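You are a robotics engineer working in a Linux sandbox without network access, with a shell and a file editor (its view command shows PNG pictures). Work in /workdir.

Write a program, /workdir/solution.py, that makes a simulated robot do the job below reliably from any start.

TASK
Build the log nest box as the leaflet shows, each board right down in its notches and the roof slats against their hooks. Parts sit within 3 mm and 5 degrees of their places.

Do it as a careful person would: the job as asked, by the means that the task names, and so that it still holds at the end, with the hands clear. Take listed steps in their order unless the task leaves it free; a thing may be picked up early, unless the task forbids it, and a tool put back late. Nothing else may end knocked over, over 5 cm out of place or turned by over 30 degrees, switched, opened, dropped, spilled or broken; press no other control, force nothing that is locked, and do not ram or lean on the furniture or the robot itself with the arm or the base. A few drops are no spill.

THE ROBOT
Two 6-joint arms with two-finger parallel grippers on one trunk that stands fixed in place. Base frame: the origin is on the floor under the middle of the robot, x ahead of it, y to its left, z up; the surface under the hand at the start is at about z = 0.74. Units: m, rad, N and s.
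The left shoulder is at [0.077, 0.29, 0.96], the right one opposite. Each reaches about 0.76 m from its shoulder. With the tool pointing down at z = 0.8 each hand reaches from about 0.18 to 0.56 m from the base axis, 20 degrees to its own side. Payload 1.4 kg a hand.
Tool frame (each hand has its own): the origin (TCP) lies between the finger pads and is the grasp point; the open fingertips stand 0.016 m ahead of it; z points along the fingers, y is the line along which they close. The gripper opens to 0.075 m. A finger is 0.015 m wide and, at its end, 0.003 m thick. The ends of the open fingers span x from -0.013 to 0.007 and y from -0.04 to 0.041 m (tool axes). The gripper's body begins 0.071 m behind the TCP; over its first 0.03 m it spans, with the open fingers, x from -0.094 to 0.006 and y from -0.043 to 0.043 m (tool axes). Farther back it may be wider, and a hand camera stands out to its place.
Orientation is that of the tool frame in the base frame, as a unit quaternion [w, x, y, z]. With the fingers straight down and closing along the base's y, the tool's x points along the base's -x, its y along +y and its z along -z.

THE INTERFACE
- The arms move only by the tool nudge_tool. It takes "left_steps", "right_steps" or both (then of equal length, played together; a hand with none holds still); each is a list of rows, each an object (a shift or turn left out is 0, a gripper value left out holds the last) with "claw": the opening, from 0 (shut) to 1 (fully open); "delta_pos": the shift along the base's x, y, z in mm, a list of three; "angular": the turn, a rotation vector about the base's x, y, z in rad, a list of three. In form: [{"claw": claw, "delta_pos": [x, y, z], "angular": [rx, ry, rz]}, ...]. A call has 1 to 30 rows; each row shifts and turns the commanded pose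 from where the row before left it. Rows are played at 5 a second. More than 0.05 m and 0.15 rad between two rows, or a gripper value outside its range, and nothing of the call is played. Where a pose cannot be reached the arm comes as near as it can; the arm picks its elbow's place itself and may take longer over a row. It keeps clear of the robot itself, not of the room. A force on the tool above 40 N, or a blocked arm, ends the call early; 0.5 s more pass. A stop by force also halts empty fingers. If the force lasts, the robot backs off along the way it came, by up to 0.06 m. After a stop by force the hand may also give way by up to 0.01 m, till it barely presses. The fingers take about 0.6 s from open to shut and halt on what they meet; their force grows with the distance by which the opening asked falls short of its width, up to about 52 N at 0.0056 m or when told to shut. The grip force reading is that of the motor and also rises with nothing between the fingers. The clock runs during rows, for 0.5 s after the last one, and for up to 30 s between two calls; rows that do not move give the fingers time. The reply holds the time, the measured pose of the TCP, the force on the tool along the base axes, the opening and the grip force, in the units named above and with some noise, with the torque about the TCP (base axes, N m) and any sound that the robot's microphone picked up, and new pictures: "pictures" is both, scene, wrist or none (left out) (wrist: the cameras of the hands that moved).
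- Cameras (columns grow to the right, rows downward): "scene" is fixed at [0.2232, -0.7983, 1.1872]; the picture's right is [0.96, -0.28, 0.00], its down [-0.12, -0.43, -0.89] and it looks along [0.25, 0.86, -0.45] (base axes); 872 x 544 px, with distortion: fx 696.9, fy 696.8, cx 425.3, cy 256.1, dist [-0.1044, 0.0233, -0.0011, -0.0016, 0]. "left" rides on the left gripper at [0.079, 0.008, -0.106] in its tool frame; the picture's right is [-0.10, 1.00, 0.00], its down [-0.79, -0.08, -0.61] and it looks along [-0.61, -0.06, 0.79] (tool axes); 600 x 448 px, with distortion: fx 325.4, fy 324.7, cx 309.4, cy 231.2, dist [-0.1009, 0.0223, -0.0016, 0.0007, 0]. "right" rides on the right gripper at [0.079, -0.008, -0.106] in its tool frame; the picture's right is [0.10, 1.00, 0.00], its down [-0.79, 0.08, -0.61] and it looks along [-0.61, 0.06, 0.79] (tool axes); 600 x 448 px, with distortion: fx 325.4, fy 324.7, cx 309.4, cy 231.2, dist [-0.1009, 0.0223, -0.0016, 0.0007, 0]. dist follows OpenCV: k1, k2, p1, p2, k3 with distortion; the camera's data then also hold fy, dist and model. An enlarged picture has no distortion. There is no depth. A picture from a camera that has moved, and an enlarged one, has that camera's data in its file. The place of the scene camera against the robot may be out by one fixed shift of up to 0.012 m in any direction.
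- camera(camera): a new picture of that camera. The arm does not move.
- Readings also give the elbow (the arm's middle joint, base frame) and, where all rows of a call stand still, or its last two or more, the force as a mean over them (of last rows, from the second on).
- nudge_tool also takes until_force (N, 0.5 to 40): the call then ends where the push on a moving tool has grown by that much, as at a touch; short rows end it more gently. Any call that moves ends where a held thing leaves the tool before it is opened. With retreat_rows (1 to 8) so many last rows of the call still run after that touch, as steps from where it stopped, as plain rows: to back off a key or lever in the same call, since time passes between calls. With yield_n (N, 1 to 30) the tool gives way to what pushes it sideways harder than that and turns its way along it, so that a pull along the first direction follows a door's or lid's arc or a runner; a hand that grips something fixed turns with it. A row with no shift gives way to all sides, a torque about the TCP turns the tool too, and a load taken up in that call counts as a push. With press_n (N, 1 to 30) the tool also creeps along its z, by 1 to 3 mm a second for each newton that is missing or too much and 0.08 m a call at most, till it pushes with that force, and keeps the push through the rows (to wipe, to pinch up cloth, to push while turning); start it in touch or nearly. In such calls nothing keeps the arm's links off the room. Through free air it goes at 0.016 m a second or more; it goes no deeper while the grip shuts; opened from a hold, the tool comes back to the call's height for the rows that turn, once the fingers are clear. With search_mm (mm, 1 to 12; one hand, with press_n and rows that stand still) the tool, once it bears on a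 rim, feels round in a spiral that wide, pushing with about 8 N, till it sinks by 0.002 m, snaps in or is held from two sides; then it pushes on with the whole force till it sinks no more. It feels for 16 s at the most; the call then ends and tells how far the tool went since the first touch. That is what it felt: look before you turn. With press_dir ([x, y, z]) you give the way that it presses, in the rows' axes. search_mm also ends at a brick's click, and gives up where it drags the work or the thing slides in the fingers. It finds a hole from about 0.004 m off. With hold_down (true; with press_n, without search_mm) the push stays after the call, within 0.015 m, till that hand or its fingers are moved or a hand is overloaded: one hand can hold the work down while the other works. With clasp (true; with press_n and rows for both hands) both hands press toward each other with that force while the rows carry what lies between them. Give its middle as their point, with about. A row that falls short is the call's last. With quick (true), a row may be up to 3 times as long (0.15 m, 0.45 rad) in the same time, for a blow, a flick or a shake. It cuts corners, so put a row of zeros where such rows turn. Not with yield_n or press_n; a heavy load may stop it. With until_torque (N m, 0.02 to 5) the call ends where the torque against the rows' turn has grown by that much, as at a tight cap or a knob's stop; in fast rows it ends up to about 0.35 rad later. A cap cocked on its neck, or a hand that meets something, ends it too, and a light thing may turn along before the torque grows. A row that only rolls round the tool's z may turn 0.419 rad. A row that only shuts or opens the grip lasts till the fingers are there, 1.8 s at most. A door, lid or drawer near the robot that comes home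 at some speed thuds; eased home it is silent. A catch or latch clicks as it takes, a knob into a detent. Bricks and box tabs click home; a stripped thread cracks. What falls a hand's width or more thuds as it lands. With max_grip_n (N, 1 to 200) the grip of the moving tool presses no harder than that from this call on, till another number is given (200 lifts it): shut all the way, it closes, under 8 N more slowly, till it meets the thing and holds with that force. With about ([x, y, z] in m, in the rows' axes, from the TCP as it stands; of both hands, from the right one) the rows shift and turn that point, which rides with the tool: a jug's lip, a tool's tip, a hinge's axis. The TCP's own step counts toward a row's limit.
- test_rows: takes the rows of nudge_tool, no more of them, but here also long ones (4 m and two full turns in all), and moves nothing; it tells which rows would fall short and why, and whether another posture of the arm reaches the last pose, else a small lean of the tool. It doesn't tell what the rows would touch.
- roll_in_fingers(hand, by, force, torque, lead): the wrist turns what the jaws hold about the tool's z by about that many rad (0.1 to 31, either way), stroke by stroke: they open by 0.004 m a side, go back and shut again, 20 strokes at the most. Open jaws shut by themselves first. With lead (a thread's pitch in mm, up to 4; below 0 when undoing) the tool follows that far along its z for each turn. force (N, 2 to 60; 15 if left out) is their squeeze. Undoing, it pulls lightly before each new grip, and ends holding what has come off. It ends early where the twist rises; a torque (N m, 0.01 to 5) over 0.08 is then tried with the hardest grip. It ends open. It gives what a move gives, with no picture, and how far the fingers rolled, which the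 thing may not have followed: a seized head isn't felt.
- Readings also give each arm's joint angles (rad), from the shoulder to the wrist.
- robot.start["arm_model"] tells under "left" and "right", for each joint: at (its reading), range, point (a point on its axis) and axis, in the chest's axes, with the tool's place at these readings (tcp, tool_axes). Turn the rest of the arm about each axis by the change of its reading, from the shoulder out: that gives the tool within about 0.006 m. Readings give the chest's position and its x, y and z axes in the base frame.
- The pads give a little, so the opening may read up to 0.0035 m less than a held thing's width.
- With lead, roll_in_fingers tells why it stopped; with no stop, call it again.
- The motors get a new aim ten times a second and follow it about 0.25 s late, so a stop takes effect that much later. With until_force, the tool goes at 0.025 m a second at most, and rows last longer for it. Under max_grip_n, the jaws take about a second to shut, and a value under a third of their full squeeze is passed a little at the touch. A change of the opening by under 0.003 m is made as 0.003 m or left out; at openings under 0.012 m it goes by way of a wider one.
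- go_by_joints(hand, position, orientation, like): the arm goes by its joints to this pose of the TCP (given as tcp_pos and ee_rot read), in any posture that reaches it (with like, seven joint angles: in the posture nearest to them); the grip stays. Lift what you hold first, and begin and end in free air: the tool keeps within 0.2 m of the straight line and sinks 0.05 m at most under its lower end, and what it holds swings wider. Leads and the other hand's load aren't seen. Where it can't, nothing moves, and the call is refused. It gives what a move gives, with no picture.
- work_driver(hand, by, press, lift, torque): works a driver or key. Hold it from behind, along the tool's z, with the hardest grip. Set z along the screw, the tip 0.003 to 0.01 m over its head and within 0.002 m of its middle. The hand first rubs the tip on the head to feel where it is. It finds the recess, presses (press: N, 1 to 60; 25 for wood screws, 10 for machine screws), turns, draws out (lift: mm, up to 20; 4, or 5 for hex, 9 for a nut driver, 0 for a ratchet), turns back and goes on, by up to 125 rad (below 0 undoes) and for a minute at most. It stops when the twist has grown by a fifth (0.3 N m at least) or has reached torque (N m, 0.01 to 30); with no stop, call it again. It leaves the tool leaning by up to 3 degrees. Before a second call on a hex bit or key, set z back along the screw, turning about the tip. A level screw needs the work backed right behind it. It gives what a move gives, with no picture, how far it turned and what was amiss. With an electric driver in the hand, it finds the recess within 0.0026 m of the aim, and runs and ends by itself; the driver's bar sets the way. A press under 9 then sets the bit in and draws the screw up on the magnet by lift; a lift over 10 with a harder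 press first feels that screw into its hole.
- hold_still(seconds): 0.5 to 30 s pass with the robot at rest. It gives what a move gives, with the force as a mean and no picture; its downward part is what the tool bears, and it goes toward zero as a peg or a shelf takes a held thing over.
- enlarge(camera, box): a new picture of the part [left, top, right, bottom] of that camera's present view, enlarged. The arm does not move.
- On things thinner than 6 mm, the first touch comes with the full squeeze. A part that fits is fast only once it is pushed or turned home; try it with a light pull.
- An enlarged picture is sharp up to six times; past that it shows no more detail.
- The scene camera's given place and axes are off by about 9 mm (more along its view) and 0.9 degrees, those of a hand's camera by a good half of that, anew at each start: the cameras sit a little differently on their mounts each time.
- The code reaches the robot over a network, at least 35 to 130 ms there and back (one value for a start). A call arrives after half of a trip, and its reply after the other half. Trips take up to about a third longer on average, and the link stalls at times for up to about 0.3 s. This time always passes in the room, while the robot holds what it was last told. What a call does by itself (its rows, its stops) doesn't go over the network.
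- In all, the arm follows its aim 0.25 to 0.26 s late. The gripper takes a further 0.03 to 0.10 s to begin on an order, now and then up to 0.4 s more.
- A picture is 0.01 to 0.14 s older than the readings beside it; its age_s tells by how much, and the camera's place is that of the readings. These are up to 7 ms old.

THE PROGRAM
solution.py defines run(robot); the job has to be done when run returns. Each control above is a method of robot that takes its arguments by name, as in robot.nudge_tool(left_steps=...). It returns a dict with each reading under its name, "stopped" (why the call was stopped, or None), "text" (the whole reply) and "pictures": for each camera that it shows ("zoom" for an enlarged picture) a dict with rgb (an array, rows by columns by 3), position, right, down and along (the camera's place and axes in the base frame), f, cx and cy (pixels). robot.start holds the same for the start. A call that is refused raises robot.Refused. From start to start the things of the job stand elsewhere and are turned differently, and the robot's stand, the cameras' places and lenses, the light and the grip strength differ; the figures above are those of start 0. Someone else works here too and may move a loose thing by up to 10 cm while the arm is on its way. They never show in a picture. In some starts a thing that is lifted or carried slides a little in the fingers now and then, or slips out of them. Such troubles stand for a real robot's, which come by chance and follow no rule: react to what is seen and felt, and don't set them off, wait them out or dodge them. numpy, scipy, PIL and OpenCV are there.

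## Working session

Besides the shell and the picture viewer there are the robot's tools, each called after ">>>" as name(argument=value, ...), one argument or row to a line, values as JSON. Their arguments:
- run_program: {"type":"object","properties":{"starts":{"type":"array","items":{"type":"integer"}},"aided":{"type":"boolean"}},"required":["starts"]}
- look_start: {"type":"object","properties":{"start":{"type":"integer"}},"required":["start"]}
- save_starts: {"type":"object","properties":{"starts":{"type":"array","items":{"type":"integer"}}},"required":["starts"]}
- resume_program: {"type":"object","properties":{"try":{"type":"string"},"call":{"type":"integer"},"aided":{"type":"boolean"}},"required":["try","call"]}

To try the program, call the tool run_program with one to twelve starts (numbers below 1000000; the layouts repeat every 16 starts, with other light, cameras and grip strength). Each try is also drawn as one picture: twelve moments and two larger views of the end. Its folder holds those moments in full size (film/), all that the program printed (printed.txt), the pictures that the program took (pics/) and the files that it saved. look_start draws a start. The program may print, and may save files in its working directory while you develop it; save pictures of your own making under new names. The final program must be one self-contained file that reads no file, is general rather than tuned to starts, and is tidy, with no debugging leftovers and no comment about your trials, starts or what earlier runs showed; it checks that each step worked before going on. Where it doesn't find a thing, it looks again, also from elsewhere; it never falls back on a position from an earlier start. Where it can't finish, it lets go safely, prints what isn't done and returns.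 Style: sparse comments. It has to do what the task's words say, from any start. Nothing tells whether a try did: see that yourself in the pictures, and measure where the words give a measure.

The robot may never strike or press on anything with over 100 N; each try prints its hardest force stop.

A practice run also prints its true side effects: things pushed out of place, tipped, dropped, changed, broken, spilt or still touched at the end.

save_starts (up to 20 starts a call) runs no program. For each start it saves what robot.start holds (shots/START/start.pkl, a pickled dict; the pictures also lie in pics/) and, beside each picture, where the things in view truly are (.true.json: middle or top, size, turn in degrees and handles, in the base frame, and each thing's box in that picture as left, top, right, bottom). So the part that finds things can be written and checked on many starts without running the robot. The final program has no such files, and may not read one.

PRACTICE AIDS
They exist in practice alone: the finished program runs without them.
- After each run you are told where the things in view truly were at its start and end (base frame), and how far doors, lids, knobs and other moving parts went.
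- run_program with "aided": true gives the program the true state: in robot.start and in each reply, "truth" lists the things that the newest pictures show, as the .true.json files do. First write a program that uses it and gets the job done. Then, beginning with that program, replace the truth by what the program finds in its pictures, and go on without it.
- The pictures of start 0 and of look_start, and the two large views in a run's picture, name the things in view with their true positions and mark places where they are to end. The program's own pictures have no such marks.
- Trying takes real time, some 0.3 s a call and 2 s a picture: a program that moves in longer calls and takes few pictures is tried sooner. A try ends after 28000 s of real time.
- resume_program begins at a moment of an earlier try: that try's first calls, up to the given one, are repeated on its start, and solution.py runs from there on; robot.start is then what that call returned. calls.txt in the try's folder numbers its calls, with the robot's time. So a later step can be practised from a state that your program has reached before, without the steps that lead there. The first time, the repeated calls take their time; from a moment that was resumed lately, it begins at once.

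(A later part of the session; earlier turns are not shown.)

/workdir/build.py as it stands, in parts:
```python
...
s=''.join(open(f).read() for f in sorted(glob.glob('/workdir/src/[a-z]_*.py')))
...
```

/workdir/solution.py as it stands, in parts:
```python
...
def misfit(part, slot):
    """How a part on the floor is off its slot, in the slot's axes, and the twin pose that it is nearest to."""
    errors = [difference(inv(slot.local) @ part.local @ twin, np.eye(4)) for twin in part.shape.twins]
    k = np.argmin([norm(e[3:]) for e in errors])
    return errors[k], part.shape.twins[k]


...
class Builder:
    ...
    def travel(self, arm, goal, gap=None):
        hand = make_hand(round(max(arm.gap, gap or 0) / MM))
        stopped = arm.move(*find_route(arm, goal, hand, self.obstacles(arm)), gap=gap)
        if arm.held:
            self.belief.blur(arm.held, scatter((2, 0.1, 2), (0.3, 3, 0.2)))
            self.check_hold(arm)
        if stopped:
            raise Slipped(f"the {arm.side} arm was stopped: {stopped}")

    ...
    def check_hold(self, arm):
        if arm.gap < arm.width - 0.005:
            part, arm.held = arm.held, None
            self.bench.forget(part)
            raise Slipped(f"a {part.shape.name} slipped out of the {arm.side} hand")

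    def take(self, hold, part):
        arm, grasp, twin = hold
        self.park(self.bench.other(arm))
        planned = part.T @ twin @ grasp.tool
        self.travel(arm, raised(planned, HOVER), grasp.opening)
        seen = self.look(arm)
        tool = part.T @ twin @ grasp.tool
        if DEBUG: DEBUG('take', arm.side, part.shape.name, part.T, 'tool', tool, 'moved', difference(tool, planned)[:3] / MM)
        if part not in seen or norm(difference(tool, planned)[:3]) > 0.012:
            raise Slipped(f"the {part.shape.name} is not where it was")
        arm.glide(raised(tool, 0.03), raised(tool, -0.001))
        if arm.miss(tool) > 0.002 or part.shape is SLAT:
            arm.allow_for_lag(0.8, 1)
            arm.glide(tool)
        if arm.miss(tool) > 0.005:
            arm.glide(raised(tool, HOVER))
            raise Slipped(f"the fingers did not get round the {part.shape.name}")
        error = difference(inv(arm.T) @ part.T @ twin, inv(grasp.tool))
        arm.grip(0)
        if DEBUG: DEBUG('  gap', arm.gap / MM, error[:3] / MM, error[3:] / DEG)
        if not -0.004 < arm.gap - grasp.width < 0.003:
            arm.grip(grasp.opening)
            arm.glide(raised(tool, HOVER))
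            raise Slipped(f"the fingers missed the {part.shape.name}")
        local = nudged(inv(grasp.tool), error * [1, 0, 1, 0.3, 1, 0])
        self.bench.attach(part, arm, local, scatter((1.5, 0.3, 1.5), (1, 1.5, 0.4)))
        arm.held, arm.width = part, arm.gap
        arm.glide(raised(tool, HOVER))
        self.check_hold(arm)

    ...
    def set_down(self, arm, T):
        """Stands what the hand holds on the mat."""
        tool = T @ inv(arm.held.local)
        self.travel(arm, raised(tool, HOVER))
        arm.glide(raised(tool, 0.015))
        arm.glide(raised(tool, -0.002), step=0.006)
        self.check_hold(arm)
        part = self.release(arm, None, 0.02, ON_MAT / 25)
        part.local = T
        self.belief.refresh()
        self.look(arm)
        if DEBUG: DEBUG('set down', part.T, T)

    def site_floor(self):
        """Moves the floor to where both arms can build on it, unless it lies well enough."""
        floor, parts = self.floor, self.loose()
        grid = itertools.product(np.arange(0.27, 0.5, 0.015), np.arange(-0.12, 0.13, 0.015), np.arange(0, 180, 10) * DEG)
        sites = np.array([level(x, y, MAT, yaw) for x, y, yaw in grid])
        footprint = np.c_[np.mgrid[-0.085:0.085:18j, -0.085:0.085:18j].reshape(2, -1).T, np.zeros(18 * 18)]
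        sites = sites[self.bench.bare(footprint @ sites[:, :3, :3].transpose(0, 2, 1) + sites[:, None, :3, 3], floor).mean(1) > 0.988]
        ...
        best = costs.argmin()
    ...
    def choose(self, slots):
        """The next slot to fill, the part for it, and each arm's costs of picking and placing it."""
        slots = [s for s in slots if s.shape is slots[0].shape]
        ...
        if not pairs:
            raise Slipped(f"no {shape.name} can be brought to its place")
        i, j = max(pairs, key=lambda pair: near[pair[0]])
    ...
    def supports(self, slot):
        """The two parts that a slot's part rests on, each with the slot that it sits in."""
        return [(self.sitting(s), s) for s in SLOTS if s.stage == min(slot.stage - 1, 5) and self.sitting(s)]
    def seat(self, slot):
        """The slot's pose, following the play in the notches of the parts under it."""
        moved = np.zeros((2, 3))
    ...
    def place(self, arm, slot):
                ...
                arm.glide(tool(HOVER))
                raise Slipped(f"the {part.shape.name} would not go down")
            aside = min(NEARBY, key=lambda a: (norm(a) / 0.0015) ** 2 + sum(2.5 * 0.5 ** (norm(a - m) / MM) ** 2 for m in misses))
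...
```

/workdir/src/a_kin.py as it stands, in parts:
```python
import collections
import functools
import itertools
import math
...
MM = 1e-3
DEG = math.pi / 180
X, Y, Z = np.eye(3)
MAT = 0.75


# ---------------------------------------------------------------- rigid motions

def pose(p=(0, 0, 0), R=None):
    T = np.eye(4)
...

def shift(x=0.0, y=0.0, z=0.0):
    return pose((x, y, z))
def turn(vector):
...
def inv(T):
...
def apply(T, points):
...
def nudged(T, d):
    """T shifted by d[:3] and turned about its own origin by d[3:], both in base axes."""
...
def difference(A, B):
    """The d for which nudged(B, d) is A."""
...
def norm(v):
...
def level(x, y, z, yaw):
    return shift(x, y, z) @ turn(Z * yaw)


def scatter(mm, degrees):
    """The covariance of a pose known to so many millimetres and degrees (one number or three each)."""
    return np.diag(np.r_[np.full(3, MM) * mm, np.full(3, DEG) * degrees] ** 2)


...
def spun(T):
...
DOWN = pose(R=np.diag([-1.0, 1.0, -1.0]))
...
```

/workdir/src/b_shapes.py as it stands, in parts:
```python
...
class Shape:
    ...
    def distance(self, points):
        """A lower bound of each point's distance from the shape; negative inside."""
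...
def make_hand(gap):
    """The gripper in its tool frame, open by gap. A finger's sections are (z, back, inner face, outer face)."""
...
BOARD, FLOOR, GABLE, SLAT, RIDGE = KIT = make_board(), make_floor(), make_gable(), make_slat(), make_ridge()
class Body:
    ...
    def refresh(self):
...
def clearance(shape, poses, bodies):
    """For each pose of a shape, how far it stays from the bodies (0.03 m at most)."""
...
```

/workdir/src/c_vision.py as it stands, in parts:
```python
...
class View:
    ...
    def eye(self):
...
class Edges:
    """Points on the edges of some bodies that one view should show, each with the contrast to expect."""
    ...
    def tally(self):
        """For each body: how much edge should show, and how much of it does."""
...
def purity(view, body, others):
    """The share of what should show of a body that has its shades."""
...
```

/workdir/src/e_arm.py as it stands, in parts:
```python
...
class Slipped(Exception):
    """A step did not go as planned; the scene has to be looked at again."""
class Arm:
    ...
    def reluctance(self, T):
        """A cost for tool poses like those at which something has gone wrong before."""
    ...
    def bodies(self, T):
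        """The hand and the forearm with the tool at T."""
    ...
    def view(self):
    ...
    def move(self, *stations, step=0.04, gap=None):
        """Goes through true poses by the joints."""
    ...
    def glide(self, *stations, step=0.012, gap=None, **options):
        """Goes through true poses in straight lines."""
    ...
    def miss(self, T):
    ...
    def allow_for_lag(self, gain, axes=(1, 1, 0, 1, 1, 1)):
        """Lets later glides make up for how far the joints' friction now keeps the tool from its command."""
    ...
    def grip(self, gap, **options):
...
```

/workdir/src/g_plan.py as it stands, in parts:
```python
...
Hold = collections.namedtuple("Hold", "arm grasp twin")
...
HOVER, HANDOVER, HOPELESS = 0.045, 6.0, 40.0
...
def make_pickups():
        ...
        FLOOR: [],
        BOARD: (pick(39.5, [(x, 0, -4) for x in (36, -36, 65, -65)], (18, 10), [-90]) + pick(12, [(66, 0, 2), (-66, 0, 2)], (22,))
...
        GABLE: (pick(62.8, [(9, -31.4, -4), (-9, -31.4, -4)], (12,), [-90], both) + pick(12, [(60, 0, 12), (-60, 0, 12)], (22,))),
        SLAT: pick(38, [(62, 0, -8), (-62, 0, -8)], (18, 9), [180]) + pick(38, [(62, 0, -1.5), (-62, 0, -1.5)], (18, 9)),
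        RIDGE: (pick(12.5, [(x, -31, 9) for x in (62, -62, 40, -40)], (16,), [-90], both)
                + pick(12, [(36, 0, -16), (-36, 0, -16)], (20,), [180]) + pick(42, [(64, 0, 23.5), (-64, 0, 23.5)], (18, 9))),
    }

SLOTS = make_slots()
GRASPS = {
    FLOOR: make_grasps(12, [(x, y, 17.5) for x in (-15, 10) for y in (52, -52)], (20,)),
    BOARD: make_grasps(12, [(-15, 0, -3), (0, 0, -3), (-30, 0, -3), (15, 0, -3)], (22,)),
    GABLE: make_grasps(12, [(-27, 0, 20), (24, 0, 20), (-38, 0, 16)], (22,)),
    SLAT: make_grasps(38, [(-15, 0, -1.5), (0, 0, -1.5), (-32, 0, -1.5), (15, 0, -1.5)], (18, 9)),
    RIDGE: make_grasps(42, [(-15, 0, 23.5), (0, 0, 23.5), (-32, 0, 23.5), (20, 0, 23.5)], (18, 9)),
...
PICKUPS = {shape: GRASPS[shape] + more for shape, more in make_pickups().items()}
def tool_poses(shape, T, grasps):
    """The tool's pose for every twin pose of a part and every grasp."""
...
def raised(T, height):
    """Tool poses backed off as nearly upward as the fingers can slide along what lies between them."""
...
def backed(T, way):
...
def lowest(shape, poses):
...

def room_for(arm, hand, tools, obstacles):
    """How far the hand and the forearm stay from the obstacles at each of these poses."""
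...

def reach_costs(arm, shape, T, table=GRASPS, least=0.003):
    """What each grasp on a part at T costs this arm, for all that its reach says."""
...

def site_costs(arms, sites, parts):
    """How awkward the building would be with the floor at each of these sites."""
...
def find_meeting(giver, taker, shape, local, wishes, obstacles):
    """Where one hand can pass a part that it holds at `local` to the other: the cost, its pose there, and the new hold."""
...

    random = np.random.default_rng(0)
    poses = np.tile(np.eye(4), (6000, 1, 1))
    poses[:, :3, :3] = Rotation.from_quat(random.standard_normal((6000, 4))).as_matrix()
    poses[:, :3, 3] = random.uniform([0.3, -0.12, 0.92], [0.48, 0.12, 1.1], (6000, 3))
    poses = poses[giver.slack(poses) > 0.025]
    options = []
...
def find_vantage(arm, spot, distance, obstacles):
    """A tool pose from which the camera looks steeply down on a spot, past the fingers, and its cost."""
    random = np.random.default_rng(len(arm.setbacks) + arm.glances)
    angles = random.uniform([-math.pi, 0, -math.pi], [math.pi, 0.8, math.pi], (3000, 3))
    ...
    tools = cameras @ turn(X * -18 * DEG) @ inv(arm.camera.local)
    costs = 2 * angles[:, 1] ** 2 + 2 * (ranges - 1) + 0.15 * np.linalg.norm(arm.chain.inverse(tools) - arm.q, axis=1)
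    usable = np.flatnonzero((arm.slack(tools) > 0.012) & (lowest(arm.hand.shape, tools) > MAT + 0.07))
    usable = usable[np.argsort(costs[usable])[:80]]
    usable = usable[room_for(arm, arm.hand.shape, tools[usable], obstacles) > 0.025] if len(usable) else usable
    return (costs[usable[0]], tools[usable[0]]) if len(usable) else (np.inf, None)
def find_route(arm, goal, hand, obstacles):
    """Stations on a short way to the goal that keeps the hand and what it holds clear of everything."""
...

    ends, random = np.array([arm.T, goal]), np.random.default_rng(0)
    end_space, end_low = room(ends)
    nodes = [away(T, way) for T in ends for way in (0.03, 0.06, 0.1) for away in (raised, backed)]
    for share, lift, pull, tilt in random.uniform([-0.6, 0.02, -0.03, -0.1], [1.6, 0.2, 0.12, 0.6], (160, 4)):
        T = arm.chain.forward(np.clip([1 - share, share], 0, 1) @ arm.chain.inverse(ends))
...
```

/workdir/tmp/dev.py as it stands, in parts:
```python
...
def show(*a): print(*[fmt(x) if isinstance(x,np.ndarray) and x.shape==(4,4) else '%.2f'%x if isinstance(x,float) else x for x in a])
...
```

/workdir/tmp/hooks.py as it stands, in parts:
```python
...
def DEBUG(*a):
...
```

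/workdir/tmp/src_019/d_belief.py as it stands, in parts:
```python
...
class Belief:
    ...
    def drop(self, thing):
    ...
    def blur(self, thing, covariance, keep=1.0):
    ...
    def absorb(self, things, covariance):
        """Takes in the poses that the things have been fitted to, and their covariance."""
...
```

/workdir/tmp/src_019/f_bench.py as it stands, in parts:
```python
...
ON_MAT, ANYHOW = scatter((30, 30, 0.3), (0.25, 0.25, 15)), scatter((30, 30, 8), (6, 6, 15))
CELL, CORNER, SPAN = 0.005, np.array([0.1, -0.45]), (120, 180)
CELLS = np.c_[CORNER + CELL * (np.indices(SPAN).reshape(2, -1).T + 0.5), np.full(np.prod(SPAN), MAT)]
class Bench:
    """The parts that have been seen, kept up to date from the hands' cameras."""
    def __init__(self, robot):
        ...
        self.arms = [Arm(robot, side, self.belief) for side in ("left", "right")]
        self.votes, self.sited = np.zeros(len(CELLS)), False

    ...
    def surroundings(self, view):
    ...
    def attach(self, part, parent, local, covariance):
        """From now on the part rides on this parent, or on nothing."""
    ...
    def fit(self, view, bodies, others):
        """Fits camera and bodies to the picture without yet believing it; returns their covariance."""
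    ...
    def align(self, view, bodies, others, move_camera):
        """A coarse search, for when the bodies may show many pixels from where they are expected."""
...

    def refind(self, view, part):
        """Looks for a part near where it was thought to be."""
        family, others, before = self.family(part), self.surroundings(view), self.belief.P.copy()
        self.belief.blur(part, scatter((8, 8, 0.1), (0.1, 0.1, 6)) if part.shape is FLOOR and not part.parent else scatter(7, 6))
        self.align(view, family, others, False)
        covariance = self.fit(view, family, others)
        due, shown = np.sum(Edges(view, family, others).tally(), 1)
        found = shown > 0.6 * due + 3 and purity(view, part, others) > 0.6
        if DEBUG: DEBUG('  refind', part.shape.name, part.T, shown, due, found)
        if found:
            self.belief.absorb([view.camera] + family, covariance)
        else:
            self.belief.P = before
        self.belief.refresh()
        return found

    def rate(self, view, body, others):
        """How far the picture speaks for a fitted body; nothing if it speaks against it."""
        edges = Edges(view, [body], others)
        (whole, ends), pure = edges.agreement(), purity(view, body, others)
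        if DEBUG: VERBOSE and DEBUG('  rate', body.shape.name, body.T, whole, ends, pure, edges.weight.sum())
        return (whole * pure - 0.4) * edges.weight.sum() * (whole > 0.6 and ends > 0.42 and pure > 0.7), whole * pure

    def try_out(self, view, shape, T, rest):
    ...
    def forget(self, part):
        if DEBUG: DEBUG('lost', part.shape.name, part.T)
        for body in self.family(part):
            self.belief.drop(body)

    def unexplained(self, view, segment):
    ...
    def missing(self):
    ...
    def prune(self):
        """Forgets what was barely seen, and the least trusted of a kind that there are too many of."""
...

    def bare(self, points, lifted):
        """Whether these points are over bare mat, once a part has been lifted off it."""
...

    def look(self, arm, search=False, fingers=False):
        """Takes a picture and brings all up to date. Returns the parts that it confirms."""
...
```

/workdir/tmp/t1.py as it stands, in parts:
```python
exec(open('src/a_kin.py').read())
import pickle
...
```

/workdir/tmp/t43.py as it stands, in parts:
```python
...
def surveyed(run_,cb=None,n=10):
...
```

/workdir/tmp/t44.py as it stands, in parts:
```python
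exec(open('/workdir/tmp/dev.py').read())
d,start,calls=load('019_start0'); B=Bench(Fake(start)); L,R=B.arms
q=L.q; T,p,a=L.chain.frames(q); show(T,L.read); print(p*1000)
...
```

```bash
cd /workdir && cat > tmp/ed.py <<'EOF'
def sub(f,a,b,n=1):
    f='/workdir/src/'+f; s=open(f).read(); assert s.count(a)>=1,(f,a); open(f,'w').write(s.replace(a,b) if n==0 else s.replace(a,b,n))
def cut(f,a,b,new):
    f='/workdir/src/'+f; s=open(f).read(); i=s.index(a); j=s.index(b,i) if b else len(s); open(f,'w').write(s[:i]+new+s[j:])
EOF
python - <<'EOF'
exec(open('/workdir/tmp/ed.py').read())
sub('a_kin.py','import collections\n','import collections\nimport contextlib\n')
sub('a_kin.py','MAT = 0.75\n','MAT = 0.75\nRANDOM = np.random.default_rng(0)\n')
g='g_plan.py'
cut(g,'        BOARD: (pick(39.5','    }\n','''        BOARD: (pick(39.5, [(x, 0, -4) for x in (36, -36, 65, -65)], (18, 10), [-90])
                + pick(13.5, ears[:2], (9,), [-90], [90], (0, 10, 20, 30), cost=1.5)
                + pick(13.5, ears[2:], (9,), [-90], [90], (-20, -30, -38), cost=1.5)),
        GABLE: pick(62.8, [(9, -31.4, -4), (-9, -31.4, -4)], (12,), [-90], both),
        SLAT: pick(38, [(x, 0, -8) for x in (40, -40, 62, -62)], (18, 9), [180]),
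        RIDGE: (pick(12.5, [(x, -31, 10) for x in (40, -40, 62, -62)], (16,), [-90], both)
                + pick(12, [(36, 0, -16), (-36, 0, -16)], (20,), [180])),
''')
cut(g,'def reach_costs(','def site_costs','''def strain(arm, tools, least=0.003):
    """What it costs the arm to come down to each of these tool poses, for all that its reach says."""
    slack = np.minimum(arm.slack(tools), arm.slack(raised(tools, HOVER)) + 0.002)
    cost = 40 * np.maximum(0.025 - slack, 0) + arm.reluctance(tools)
    return np.where((slack > least) & (tools[..., 2, 2] < -0.5), cost, np.inf)


def crowding(arm, gap, tools, obstacles, ground=MAT):
    """The same for the room around the hand, which had also better keep away from the leaflet behind the mat."""
    hand, way = make_hand(round(gap / MM)), np.concatenate([raised(tools, h) for h in (0, 0.02, HOVER)])
    room = room_for(arm, hand, way, obstacles).reshape(3, -1).min(0)
    leaflet = lowest(hand, turn(Y * 63 * DEG) @ shift(-0.57, 0, -MAT) @ tools)
    cost = 120 * np.maximum(0.012 - room, 0) + 30 * np.maximum(-leaflet, 0)
    return np.where((room > 0.003) & (lowest(hand, tools) > ground - 0.002), cost, np.inf)


def reach_costs(arm, shape, T, table=GRASPS, least=0.003):
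    return np.array([g.cost for g in table[shape]]) + strain(arm, tool_poses(shape, T, table[shape]), least)


def grasp_costs(arm, shape, T, obstacles, table=GRASPS):
    """What each twin pose and grasp of a part at T costs this arm."""
    costs, tools = reach_costs(arm, shape, T, table), tool_poses(shape, T, table[shape])
    openings = np.array([g.opening for g in table[shape]])
    for gap in set(openings):
        which = np.isfinite(costs) & (openings == gap)
        if which.any():
            costs[which] += crowding(arm, gap, tools[which], obstacles, min(lowest(shape, T), MAT))
    return costs


def transfer_costs(picks, places):
    """The cost of bringing each part to each slot, from each arm's costs by grasp at both ends."""
    direct = [(a[:, None, :b.shape[-1]] + b[..., None, :, :]).min(-1) for a, b in zip(picks, places)]
    passed = np.min(picks, (0, -1))[:, None] + np.min(places, (0, -1))[..., None, :] + HANDOVER
    return np.minimum(np.min(direct + [passed], 0), HOPELESS)


''')
sub(g,'''    random = np.random.default_rng(0)
    poses = np.tile(np.eye(4), (6000, 1, 1))
    poses[:, :3, :3] = Rotation.from_quat(random.standard_normal((6000, 4))).as_matrix()
    poses[:, :3, 3] = random.uniform([0.3, -0.12, 0.92], [0.48, 0.12, 1.1], (6000, 3))
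''','''    spots = RANDOM.uniform([0.3, -0.12, 0.92], [0.48, 0.12, 1.1], (6000, 3))
    poses = pose(spots, Rotation.from_quat(RANDOM.standard_normal((len(spots), 4))).as_matrix())
''')
cut(g,'    random = np.random.default_rng(len(arm.setbacks)','    costs = 2 * angles','''    angles, ranges = RANDOM.uniform([-math.pi, 0, -math.pi], [math.pi, 0.8, math.pi], (3000, 3)), RANDOM.uniform(1, 1.5, 3000)
    R = Rotation.from_euler("ZYZ", angles).as_matrix() @ DOWN[:3, :3]
    tools = pose(spot - distance * ranges[:, None] * R[:, :, 2], R) @ turn(X * -18 * DEG) @ inv(arm.camera.local)
''')
sub(g,'''    ends, random = np.array([arm.T, goal]), np.random.default_rng(0)
''','''    ends = np.array([arm.T, goal])
''')
sub(g,'in random.uniform([-0.6','in RANDOM.uniform([-0.6')
cut('a_kin.py','def pose(p=','def shift','''def pose(p=(0, 0, 0), R=np.eye(3)):
    T = np.zeros(np.shape(p)[:-1] + (4, 4))
    T[..., :3, :3], T[..., :3, 3], T[..., 3, 3] = R, p, 1
    return T


''')
sub('a_kin.py','''    return shift(x, y, z) @ turn(Z * yaw)
''','''    return shift(x, y, z) @ turn(Z * yaw)


def sites_on_mat(xs, ys, degrees):
    x, y, yaw = np.reshape(np.meshgrid(xs, ys, degrees, indexing="ij"), (3, -1))
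    return pose(np.c_[x, y, np.full(len(x), MAT)], Rotation.from_rotvec(np.outer(yaw * DEG, Z)).as_matrix())
''')
f='f_bench.py'
sub(f,'self.votes, self.sited = np.zeros(len(CELLS)), False','self.votes, self.sited, self.last_lost = np.zeros(len(CELLS)), False, None')
sub(f,'''        for body in self.family(part):
            self.belief.drop(body)
''','''        self.last_lost = part.T[:3, 3]
        for body in self.family(part):
            self.belief.drop(body)
''')
cut(f,'    def bare(self, points, lifted):','    def look(','''    def bare(self, part, poses):
        """The share of a part's outline that would be over bare mat at each of these poses."""
        under = part.shape.distance(apply(inv(part.T), CELLS + 0.005 * Z)) < 0.012
        free = cv2.medianBlur(((self.votes > 0) | under).reshape(SPAN).astype(np.uint8), 3)
        points = 1.04 * part.shape.skin @ poses[:, :2, :3].transpose(0, 2, 1) + poses[:, None, :2, 3]
        return free[tuple(((points - CORNER) / CELL).astype(int).clip(0, np.subtract(SPAN, 1)).T)].mean(0)

''')
cut(f,'    def refind(self, view, part):','    def rate(','''    def refind(self, view, part):
        """Looks for a part near where it was thought to be, then farther off."""
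        family, others, before = self.family(part), self.surroundings(view), self.belief.P.copy()
        if isinstance(part.parent, Arm):
            spreads = [scatter((k, 0.5, k), (1, 1.5 * k, 1)) for k in (5, 12)]
        elif part.shape is FLOOR:
            spreads = [scatter((k, k, 0.1), (0.1, 0.1, 6)) for k in (8, 35)]
        else:
            spreads = [scatter(7, 6)]
        for spread in spreads:
            self.belief.blur(part, spread)
            self.align(view, family, others, False)
            covariance = self.fit(view, family, others)
            due, shown = np.sum(Edges(view, family, others).tally(), 1)
            if DEBUG: DEBUG('  refind', part.shape.name, part.T, shown, due)
            if shown > 0.6 * due + 3 and purity(view, part, others) > 0.6:
                self.belief.absorb([view.camera] + family, covariance)
                return True
            self.belief.P = before.copy()
            self.belief.refresh()
        return False

''')
EOF
cat > src/h_build.py <<'EOF'


# ---------------------------------------------------------------- the job

ENTRY = 0.027
LOOKOUTS = [(0.30, 0.12, 0.97, -25, 0), (0.42, 0.16, 0.97, -40, -10), (0.44, 0.36, 0.97, 20, -10), (0.26, 0.36, 0.97, 0, 0)]
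REST = (0.22, 0.5, 0.97, 45, 0)
SPOTS = [np.array([x, y, MAT]) for x in (0.27, 0.42, 0.57) for y in np.arange(-0.42, 0.43, 0.14)]
NEARBY = np.array(list(itertools.product(np.arange(-3, 4) * 0.7 * MM, repeat=2)))


def stance(arm, x, y, z, yaw, lean):
    return level(x, arm.sign * y, z, arm.sign * yaw * DEG) @ DOWN @ turn(Y * lean * DEG)


def misfit(part, slot):
    """How a part on the floor is off its slot, in the slot's axes, and the twin pose that it is nearest to."""
    errors = [difference(inv(slot.local) @ part.local @ twin, np.eye(4)) for twin in part.shape.twins]
    k = np.argmin([norm(e[3:]) for e in errors])
    return errors[k], part.shape.twins[k]


def sits(part, slot):
    error = misfit(part, slot)[0]
    return part.shape is slot.shape and norm(error[:3]) < (0.005 if part.buried else 0.003) and norm(error[3:]) < 4 * DEG


@contextlib.contextmanager
def attempt(arm, tool):
    """Makes the arm reluctant to go for this tool pose again if what follows fails."""
    try:
        yield
    except Slipped:
        arm.setbacks.append(tool)
        raise


class Builder:
    def __init__(self, robot):
        self.bench = Bench(robot)
        self.arms, self.belief, self.look = self.bench.arms, self.bench.belief, self.bench.look

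    @property
    def floor(self):
        return max((p for p in self.bench.parts if p.shape is FLOOR), key=lambda p: p.trust, default=None)

    def sitting(self, slot):
        return next((p for p in self.bench.family(self.floor)[1:] if sits(p, slot)), None) if self.floor else None

    def open_slots(self):
        return [slot for slot in SLOTS if not self.sitting(slot)]

    def loose(self):
        placed = [self.sitting(slot) for slot in SLOTS]
        return [p for p in self.bench.parts if p.shape is not FLOOR and p not in placed and p.trust > 15]

    def obstacles(self, *apart):
        return [p for p in self.bench.parts if not isinstance(p.parent, Arm) and p not in apart]

    # ------------------------------------------------------------ going and looking

    def travel(self, arm, goal, gap=None):
        hand, other = make_hand(round(max(arm.gap, gap or 0) / MM)), self.bench.other(arm)
        obstacles = self.obstacles() + other.bodies(other.T) + [other.held] * bool(other.held)
        stopped = arm.move(*find_route(arm, goal, hand, obstacles), gap=gap)
        if arm.held:
            self.belief.blur(arm.held, scatter((2, 0.1, 2), (0.3, 3, 0.2)))
            self.check_hold(arm)
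        if stopped:
            raise Slipped(f"the {arm.side} arm was stopped: {stopped}")

    def park(self, arm):
        if norm(arm.T[:3, 3] - stance(arm, *REST)[:3, 3]) > 0.03:
            self.travel(arm, stance(arm, *REST))

    def survey(self):
        for arm in self.arms:
            self.look(arm, fingers=True)
        for arm in self.arms:
            self.park(self.bench.other(arm))
            for lookout in LOOKOUTS:
                self.travel(arm, stance(arm, *lookout))
                self.look(arm, search=True, fingers=True)
        self.bench.prune()
        self.bench.last_lost = np.array([0.6, 0, MAT])
        if DEBUG: DEBUG('survey', *[s.name for s in self.bench.missing()])

    def inspect(self, spot, distance=0.19):
        """Looks at a spot from close by with the hand that is better placed for it."""
        views = [find_vantage(arm, spot, distance, self.obstacles()) + (arm,) for arm in self.arms]
        _, tool, arm = min(views, key=lambda v: v[0])
        if DEBUG: DEBUG('inspect', spot / MM, arm.side, tool)
        if tool is not None:
            self.park(self.bench.other(arm))
            self.travel(arm, tool, 0.075)
            self.look(arm, search=True)

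    def search(self):
        """Looks over the table until no part is missing, beginning where one was lost."""
        first, self.bench.last_lost = self.bench.last_lost, None
        spots = SPOTS if first is None else [np.r_[first[:2], MAT]] + sorted(SPOTS, key=lambda s: norm(s - first))
        for spot in spots:
            if not self.bench.missing():
                break
            self.inspect(spot)
        self.bench.prune()
        self.bench.last_lost = None

    # ------------------------------------------------------------ taking and letting go

    def check_hold(self, arm):
        if arm.gap < arm.width - 0.005:
            part, arm.held = arm.held, None
            self.bench.forget(part)
            raise Slipped(f"a {part.shape.name} slipped out of the {arm.side} hand")

    def grasp(self, hold, part, away):
        """Goes to a part, looks at it once more, and shuts the fingers on it."""
        arm, grasp, twin = hold
        planned = part.T @ twin @ grasp.tool
        with attempt(arm, planned):
            self.travel(arm, away(planned, HOVER), grasp.opening)
        seen = self.look(arm)
        tool = part.T @ twin @ grasp.tool
        if DEBUG: DEBUG('take', arm.side, part.shape.name, part.T, 'tool', tool, 'moved', difference(tool, planned)[:3] / MM)
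        with attempt(arm, tool):
            if part not in seen:
                raise Slipped(f"the {part.shape.name} is not where it was")
        if norm(difference(tool, planned)[:3]) > 0.012:
            raise Slipped(f"the {part.shape.name} has moved")
        with attempt(arm, tool):
            arm.glide(away(tool, 0.03), away(tool, -0.001))
            if arm.miss(tool) > 0.002 or part.shape is SLAT or part.T[2, 2] < 0.9:
                arm.allow_for_lag(0.8, 1)
                arm.glide(tool)
            error = difference(inv(arm.T) @ part.T @ twin, inv(grasp.tool))
            if arm.miss(tool) < 0.005:
                arm.grip(0)
            if DEBUG: DEBUG('  gap', arm.gap / MM, error[:3] / MM, error[3:] / DEG)
            if not -0.004 < arm.gap - grasp.width < 0.003:
                arm.grip(grasp.opening)
                arm.glide(away(tool, HOVER))
                raise Slipped(f"the fingers missed the {part.shape.name}")
        local = nudged(inv(grasp.tool), error * [1, 0, 1, 0.3, 1, 0])
        self.bench.attach(part, arm, local, scatter((1.5, 0.3, 1.5), (1, 1.5, 0.4)))
        arm.held, arm.width, part.doubts = part, arm.gap, 0

    def take(self, hold, part):
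        self.park(self.bench.other(hold.arm))
        self.grasp(hold, part, raised)
        hold.arm.glide(raised(hold.arm.T, HOVER + 0.002))
        self.check_hold(hold.arm)

    def hand_over(self, giver, wishes):
        part, taker = giver.held, self.bench.other(giver)
        self.look(giver)
        _, tool, hold = find_meeting(giver, taker, part.shape, part.local, wishes, self.obstacles())
        if hold is None:
            raise Slipped(f"the hands cannot pass the {part.shape.name}")
        with attempt(giver, tool):
            self.travel(giver, tool)
            self.look(giver)
            self.grasp(hold, part, backed)
        giver.held = None
        giver.grip(giver.width + 0.009)
        giver.glide(backed(giver.T, 1.5 * HOVER))
        self.belief.blur(part, scatter((2, 0.1, 2), (0.3, 3, 0.2)))
        self.park(giver)

    def release(self, arm, parent, margin, covariance):
        part, arm.held = arm.held, None
        self.bench.attach(part, parent, inv(parent.T) @ part.T if parent else part.T, covariance)
        arm.grip(arm.width + margin)
        arm.glide(raised(arm.T, HOVER))
        return part

    def set_down(self, arm, T):
        """Stands what the hand holds on the mat."""
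        with attempt(arm, T @ inv(arm.held.local)):
            self.travel(arm, raised(T @ inv(arm.held.local), HOVER))
        self.look(arm)
        tool = T @ inv(arm.held.local)
        arm.glide(raised(tool, 0.015))
        arm.glide(raised(tool, -0.003), step=0.006)
        self.check_hold(arm)
        part = self.release(arm, None, 0.016, ON_MAT / 25)
        part.local = T
        self.belief.refresh()
        self.look(arm)
        if DEBUG: DEBUG('set down', part.T, T)

    def put_aside(self, arm):
        """Lays what the hand holds on a free part of the mat, if possible within reach of both hands."""
        part, obstacles = arm.held, self.obstacles()
        sites = sites_on_mat(np.arange(0.27, 0.5, 0.025), np.arange(-0.3, 0.31, 0.025), np.arange(0, 360, 20))
        poses = (sites[:, None, None] @ np.array(part.shape.rests)[:, None] @ part.shape.twins).reshape(-1, 4, 4)
        tools = poses @ inv(part.local)
        costs = strain(arm, tools, 0.008) + 4 * (tools[:, 2, 2] + 1) + 5 * np.abs(poses[:, 1, 3])
        poses, tools, costs = (a[np.isfinite(costs)] for a in (poses, tools, costs))
        costs += 25 * (1 - self.bench.bare(part, poses))
        some = np.flatnonzero(clearance(part.shape, poses, obstacles) > 0.02)
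        some = some[np.argsort(costs[some])[:400]]
        if len(some):
            theirs = reach_costs(self.bench.other(arm), part.shape, poses[some], PICKUPS).min((1, 2))
            costs = costs[some] + np.minimum(theirs, 4) + crowding(arm, arm.width + 0.02, tools[some], obstacles)
        if not len(some) or np.isinf(costs.min()):
            raise Slipped(f"there is no room to lay the {part.shape.name} down")
        self.set_down(arm, poses[some[costs.argmin()]])

    def site_floor(self):
        """Moves the floor to where both arms can build on it, unless it lies well enough."""
        floor = self.floor
        sites = sites_on_mat(np.arange(0.27, 0.5, 0.015), np.arange(-0.12, 0.13, 0.015), np.arange(0, 180, 10))
        sites = sites[self.bench.bare(floor, sites) > 0.985]
        sites = np.concatenate([[floor.T], RANDOM.permutation(sites)[:400]])
        picks = [grasp_costs(arm, FLOOR, floor.T, self.obstacles(floor)) for arm in self.arms]
        places = [reach_costs(arm, FLOOR, sites) for arm in self.arms]
        ways = np.array([a[:, None] + b[:, None] for a, b in zip(picks, places)]).swapaxes(0, 1)
        costs = site_costs(self.arms, sites, self.loose()) + np.r_[0, 3 + 0.5 * ways[1:].min((1, 2, 3, 4))]
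        best = costs.argmin()
        if DEBUG: DEBUG('sites', len(sites), floor.T, costs[0], sites[best], costs[best])
        if best:
            a, pick, place, g = np.unravel_index(ways[best].argmin(), ways[best].shape)
            self.take(Hold(self.arms[a], GRASPS[FLOOR][g], FLOOR.twins[pick]), floor)
            self.set_down(self.arms[a], sites[best] @ FLOOR.twins[place])

    # ------------------------------------------------------------ fitting parts into the house

    def supports(self, slot):
        """The two parts that a slot's part rests on, each with the slot that it sits in."""
        return [(self.sitting(s), s) for s in SLOTS if s.stage == min(slot.stage - 1, 5) and self.sitting(s)]

    def seat(self, slot):
        """The slot's pose, following the play in the notches of the parts under it."""
        moved = np.zeros((2, 3))
        for part, below in self.supports(slot):
            end = int((inv(slot.local) @ below.local)[0, 3] > 0)
            joint = np.array([0.104 * end - 0.052, 0, -0.015 * (slot.shape is BOARD)])
            moved[end] = apply(inv(slot.local) @ part.local @ misfit(part, below)[1] @ inv(below.local) @ slot.local, joint) - joint
        along, across = moved.mean(0)[:2] * [0.4 if slot.shape is SLAT else 1, 1]
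        return self.floor.T @ slot.local @ level(along, across, 0, (moved[1, 1] - moved[0, 1]) / 0.104)

    def look_after_touch(self, arm, slot):
        self.belief.blur(self.floor, scatter((1, 1, 0), (0, 0, 0.5)))
        for part, _ in self.supports(slot):
            self.belief.blur(part, spun(part.local) @ scatter((0.3, 0.4, 0.2), (0.8, 0.1, 0.2)) @ spun(part.local).T)
        if arm.held:
            self.check_hold(arm)
            self.belief.blur(arm.held, scatter((1, 0.1, 1), (0.3, 1.5, 0.2)))
        return self.look(arm)

    def place(self, arm, slot):
        part, floor = arm.held, self.floor
        tools = floor.T @ slot.local @ part.shape.twins @ inv(part.local)
        costs = strain(arm, tools, -0.003) + np.minimum(crowding(arm, arm.width + 0.009, tools, self.obstacles()), 10)
        twin = part.shape.twins[costs.argmin()]
        if np.isinf(costs.min()):
            raise Slipped(f"the {arm.side} hand cannot reach the {part.shape.name}'s place")

        def seat():
            return self.seat(slot) @ shift(y=slot.spare) @ twin @ shift(0.4 * MM)

        def tool(height, aside=(0, 0)):
            return raised(seat() @ shift(*aside) @ inv(part.local), height)

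        with attempt(arm, tool(0)):
            self.travel(arm, tool(HOVER))
            self.look(arm)
            if not floor.doubts and not part.doubts:
                arm.glide(tool(ENTRY))
            seen = self.look(arm)
            self.check_hold(arm)
            if DEBUG: DEBUG('  entry', part in seen, floor in seen, 'off', difference(inv(seat()) @ part.T, np.eye(4))[:3] / MM)
            if part not in seen or floor.doubts:
                raise Slipped(f"the {part.shape.name} or the house is not where it should be")
            arm.allow_for_lag(0.6)
            arm.glide(tool(ENTRY - 0.005), tool(-0.007), step=0.008)
            misses = []
            while True:
                self.look_after_touch(arm, slot)
                off = difference(inv(seat()) @ part.T, np.eye(4))
                if DEBUG: DEBUG('  down', off[:3] / MM, off[3:] / DEG, arm.force, 'play', (inv(floor.T @ slot.local) @ self.seat(slot))[:2, 3] / MM)
                if off[2] + 0.05 * abs(off[4]) < 0.003:
                    break
                misses.append(off[:2])
                if len(misses) > 10:
                    arm.glide(tool(HOVER))
                    raise Slipped(f"the {part.shape.name} would not go down")
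                aside = min(NEARBY, key=lambda a: (norm(a) / 0.0015) ** 2 + sum(2.5 * 0.5 ** (norm(a - m) / MM) ** 2 for m in misses))
                arm.allow_for_lag(0.9)
                above = tool(off[2] + 0.05 * abs(off[4]) + 0.009, aside)
                arm.glide(above, above, above, tool(-0.007, aside), step=0.008)
        self.release(arm, floor, 0.009 if part.shape is SLAT else 0.016, scatter(1.2, 1.2))
        self.belief.blur(part, spun(slot.local) @ scatter((0, slot.spare / MM / 2, 0), 0) @ spun(slot.local).T)
        self.look_after_touch(arm, slot)
        if DEBUG: DEBUG('  placed', misfit(part, slot)[0][:3] / MM, misfit(part, slot)[0][3:] / DEG, part.doubts, floor.T)
        if not sits(part, slot):
            raise Slipped(f"the {part.shape.name} does not sit right")
        for lower, _ in self.supports(slot):
            lower.buried = True

    def choose(self, slots):
        """The next slot to fill, the part for it, and each arm's costs of picking and placing it."""
        slots = [s for s in slots if s.shape is slots[0].shape]
        shape, stage, floor = slots[0].shape, slots[0].stage, self.floor
        parts = [p for p in self.loose() if p.shape is shape]
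        house = [p for p in self.bench.family(floor) if p not in parts]
        picks = [np.array([grasp_costs(arm, shape, p.T, self.obstacles(p), PICKUPS) for p in parts]) for arm in self.arms]
        places = [np.array([grasp_costs(arm, shape, floor.T @ s.local, house) if s.stage == stage
                            else reach_costs(arm, shape, floor.T @ s.local) for s in slots]) for arm in self.arms]
        near = np.array([max(0.4 - norm(p.T[:2, 3] - floor.T[:2, 3]), 0) + 9 * (p.parent is floor) for p in parts])
        costs = transfer_costs([c.min(1) for c in picks], [c.min(1) for c in places])
        pairs = zip(*linear_sum_assignment(costs + np.outer(near, [2 * s.stage - 20 for s in slots])))
        pairs = [(i, j) for i, j in pairs if slots[j].stage == stage and costs[i, j] < HOPELESS]
        if not pairs:
            self.inspect(RANDOM.choice(parts).T[:3, 3])
            raise Slipped(f"no {shape.name} can be brought to its place")
        i, j = max(pairs, key=lambda pair: near[pair[0]])
        if DEBUG: DEBUG('choose', shape.name, stage, costs[i, j])
        return slots[j], parts[i], [c[i] for c in picks], [c[j].min(0) for c in places]

    def fill(self, slot, part, picks, places):
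        """Brings a part to its slot with one hand, by way of the other hand, or at first only to where that one can reach it."""
        grasps, picks, count = PICKUPS[part.shape], np.array(picks), len(GRASPS[part.shape])
        wishes = np.minimum(places[::-1], [g.cost + 2 * HANDOVER for g in GRASPS[part.shape]])
        costs = picks + 2 * HANDOVER
        costs[..., :count] = np.minimum(costs[..., :count], picks[..., :count] + np.array(places)[:, None])
        costs[..., count:] = np.inf
        for a, twin, g in zip(*np.unravel_index(np.argsort(np.where(np.isinf(costs), picks, np.inf), None)[:16], costs.shape)):
            if g >= count and np.isfinite(picks[a, twin, g]):
                meeting = find_meeting(self.arms[a], self.arms[1 - a], part.shape, inv(grasps[g].tool), wishes[a], self.obstacles(part))
                costs[a, twin, g] = picks[a, twin, g] + HANDOVER + 0.5 * meeting[0]
        a, twin, g = np.unravel_index(costs.argmin(), costs.shape)
        if np.isinf(costs.min()):
            raise Slipped(f"neither hand can take the {part.shape.name}")
        arm = self.arms[a]
        self.take(Hold(arm, grasps[g], part.shape.twins[twin]), part)
        if g >= count:
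            self.hand_over(arm, wishes[a])
            self.place(self.bench.other(arm), slot)
        elif np.isfinite(places[a][g]):
            self.place(arm, slot)

    def step(self):
        holding, slots = [arm for arm in self.arms if arm.held], self.open_slots()
        doubted = [p for p in self.bench.parts if p.doubts and not p.buried]
        if holding:
            self.park(self.bench.other(holding[0]))
            self.put_aside(holding[0])
        elif doubted:
            self.inspect(doubted[0].T[:3, 3])
            if doubted[0].doubts > 3 and doubted[0].parent:
                self.bench.forget(doubted[0])
        elif self.bench.last_lost is not None:
            self.search()
        elif not self.floor or not any(p.shape is slots[0].shape for p in self.loose()):
            self.search()
            if not self.floor or not any(p.shape is slots[0].shape for p in self.loose()):
                raise Slipped(f"no {slots[0].shape.name if self.floor else FLOOR.name} was found")
        elif not self.bench.sited:
            self.site_floor()
            self.bench.sited = True
        else:
            self.fill(*self.choose(slots))

    def build(self):
        troubles = 0
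        for _ in range(60):
            if not self.open_slots() or troubles >= 5:
                break
            try:
                self.step()
            except Slipped as trouble:
                print(trouble)
                if DEBUG: DEBUG('TROUBLE', trouble)
                troubles += 1
        for k in range(2):
            self.inspect(apply(self.floor.T, [0.03 - 0.06 * k, 0, 0.15]))
        if DEBUG: DEBUG('end', len(self.open_slots()), *[misfit(self.sitting(s), s)[0][:3] / MM for s in SLOTS[10:] if self.sitting(s)])
        for arm in self.arms:
            self.park(arm)


def run(robot):
    builder = Builder(robot)
    builder.survey()
    builder.build()
EOF
python build.py dev; cat > tmp/t45.py <<'EOF'
__name__='x'
exec(open('/workdir/tmp/t43.py').read())
J=surveyed('019_start0'); DEBUG=show
J.take=lambda *a:show('take',a[0].arm.side); J.set_down=lambda *a:show('set',a[1]); J.place=lambda *a:show('place'); J.travel=lambda *a:show('travel',a[1]); J.look=lambda *a,**k:0
t=time.time(); J.site_floor(); show(time.time()-t)
t=time.time(); J.fill(*J.choose(J.open_slots())); show(time.time()-t)
t=time.time(); [J.inspect(s) for s in SPOTS[::3]]; show(time.time()-t)
L=J.arms[0]; p=[p for p in J.bench.parts if p.shape is BOARD][0]; J.bench.attach(p,L,inv(GRASPS[BOARD][0].tool),scatter(1,1)); L.held=p; L.width=.011
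t=time.time(); J.put_aside(L); show(time.time()-t)
EOF
OMP_NUM_THREADS=1 python tmp/t45.py
```

```text
1842 lines
sites 401 (391.9 35.5 749.8 | -25.8 tilt 0.1) 26.49 (390.0 30.0 750.0 | 90.0 tilt 0.0) 13.79
take left
set (390.0 30.0 750.0 | -90.0 tilt 0.0)
1.69
choose wall board 0 0.00
take left
place
0.39
inspect [ 270. -420.  750.] right (309.1 -411.3 839.7 | 177.1 tilt 20.0)
travel (309.1 -411.3 839.7 | 177.1 tilt 20.0)
inspect [270.   0. 750.] right (291.9 5.4 839.5 | -174.6 tilt 8.6)
travel (291.9 5.4 839.5 | -174.6 tilt 8.6)
inspect [270. 420. 750.] left (292.2 432.3 839.0 | -149.5 tilt 12.2)
travel (220.0 -500.0 970.0 | 135.0 tilt 0.0)
travel (292.2 432.3 839.0 | -149.5 tilt 12.2)
inspect [ 420. -140.  750.] right (393.5 -116.0 840.7 | -57.3 tilt 17.3)
travel (393.5 -116.0 840.7 | -57.3 tilt 17.3)
inspect [420. 280. 750.] left (436.4 294.8 838.6 | -141.4 tilt 10.0)
travel (220.0 -500.0 970.0 | 135.0 tilt 0.0)
travel (436.4 294.8 838.6 | -141.4 tilt 10.0)
inspect [ 570. -280.  750.] right (562.3 -253.6 837.0 | -82.0 tilt 11.7)
travel (562.3 -253.6 837.0 | -82.0 tilt 11.7)
inspect [570. 140. 750.] left (564.0 173.8 839.4 | -90.1 tilt 18.2)
travel (220.0 -500.0 970.0 | 135.0 tilt 0.0)
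travel (564.0 173.8 839.4 | -90.1 tilt 18.2)
0.32
set (345.0 -75.0 769.8 | -20.0 tilt 0.0)
0.30
```

```bash
cd /workdir && python - <<'EOF'
exec(open('/workdir/tmp/ed.py').read())
g='g_plan.py'
sub(g,'''    leaflet = lowest(hand, turn(Y * 63 * DEG) @ shift(-0.57, 0, -MAT) @ tools)
    cost = 120 * np.maximum(0.012 - room, 0) + 30 * np.maximum(-leaflet, 0)
''','''    cost = 120 * np.maximum(0.012 - room, 0) + 30 * overreach(hand, tools)
''')
sub(g,'''    """The same for the room around the hand, which had also better keep away from the leaflet behind the mat."""''','''    """The same for the room around the hand."""''')
sub(g,'''def room_for(''','''def overreach(shape, poses):
    """How far a shape goes into the space behind the mat, where the leaflet leans."""
    return np.maximum(-lowest(shape, turn(Y * 63 * DEG) @ shift(-0.57, 0, -MAT) @ poses), 0)


def room_for(''')
sub(g,'''    usable = np.flatnonzero((arm.slack(tools) > 0.012) & (lowest(arm.hand.shape, tools) > MAT + 0.07))
''','''    hand = make_hand(75)
    usable = np.flatnonzero((arm.slack(tools) > 0.012) & (lowest(hand, tools) > MAT + 0.1) & (overreach(hand, tools) == 0))
''')
sub(g,'room_for(arm, arm.hand.shape, tools[usable], obstacles)','room_for(arm, hand, tools[usable], obstacles)')
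sub('h_build.py','def inspect(self, spot, distance=0.19):','def inspect(self, spot, distance=0.23):')
EOF
python build.py dev
```

```text
1847 lines
```

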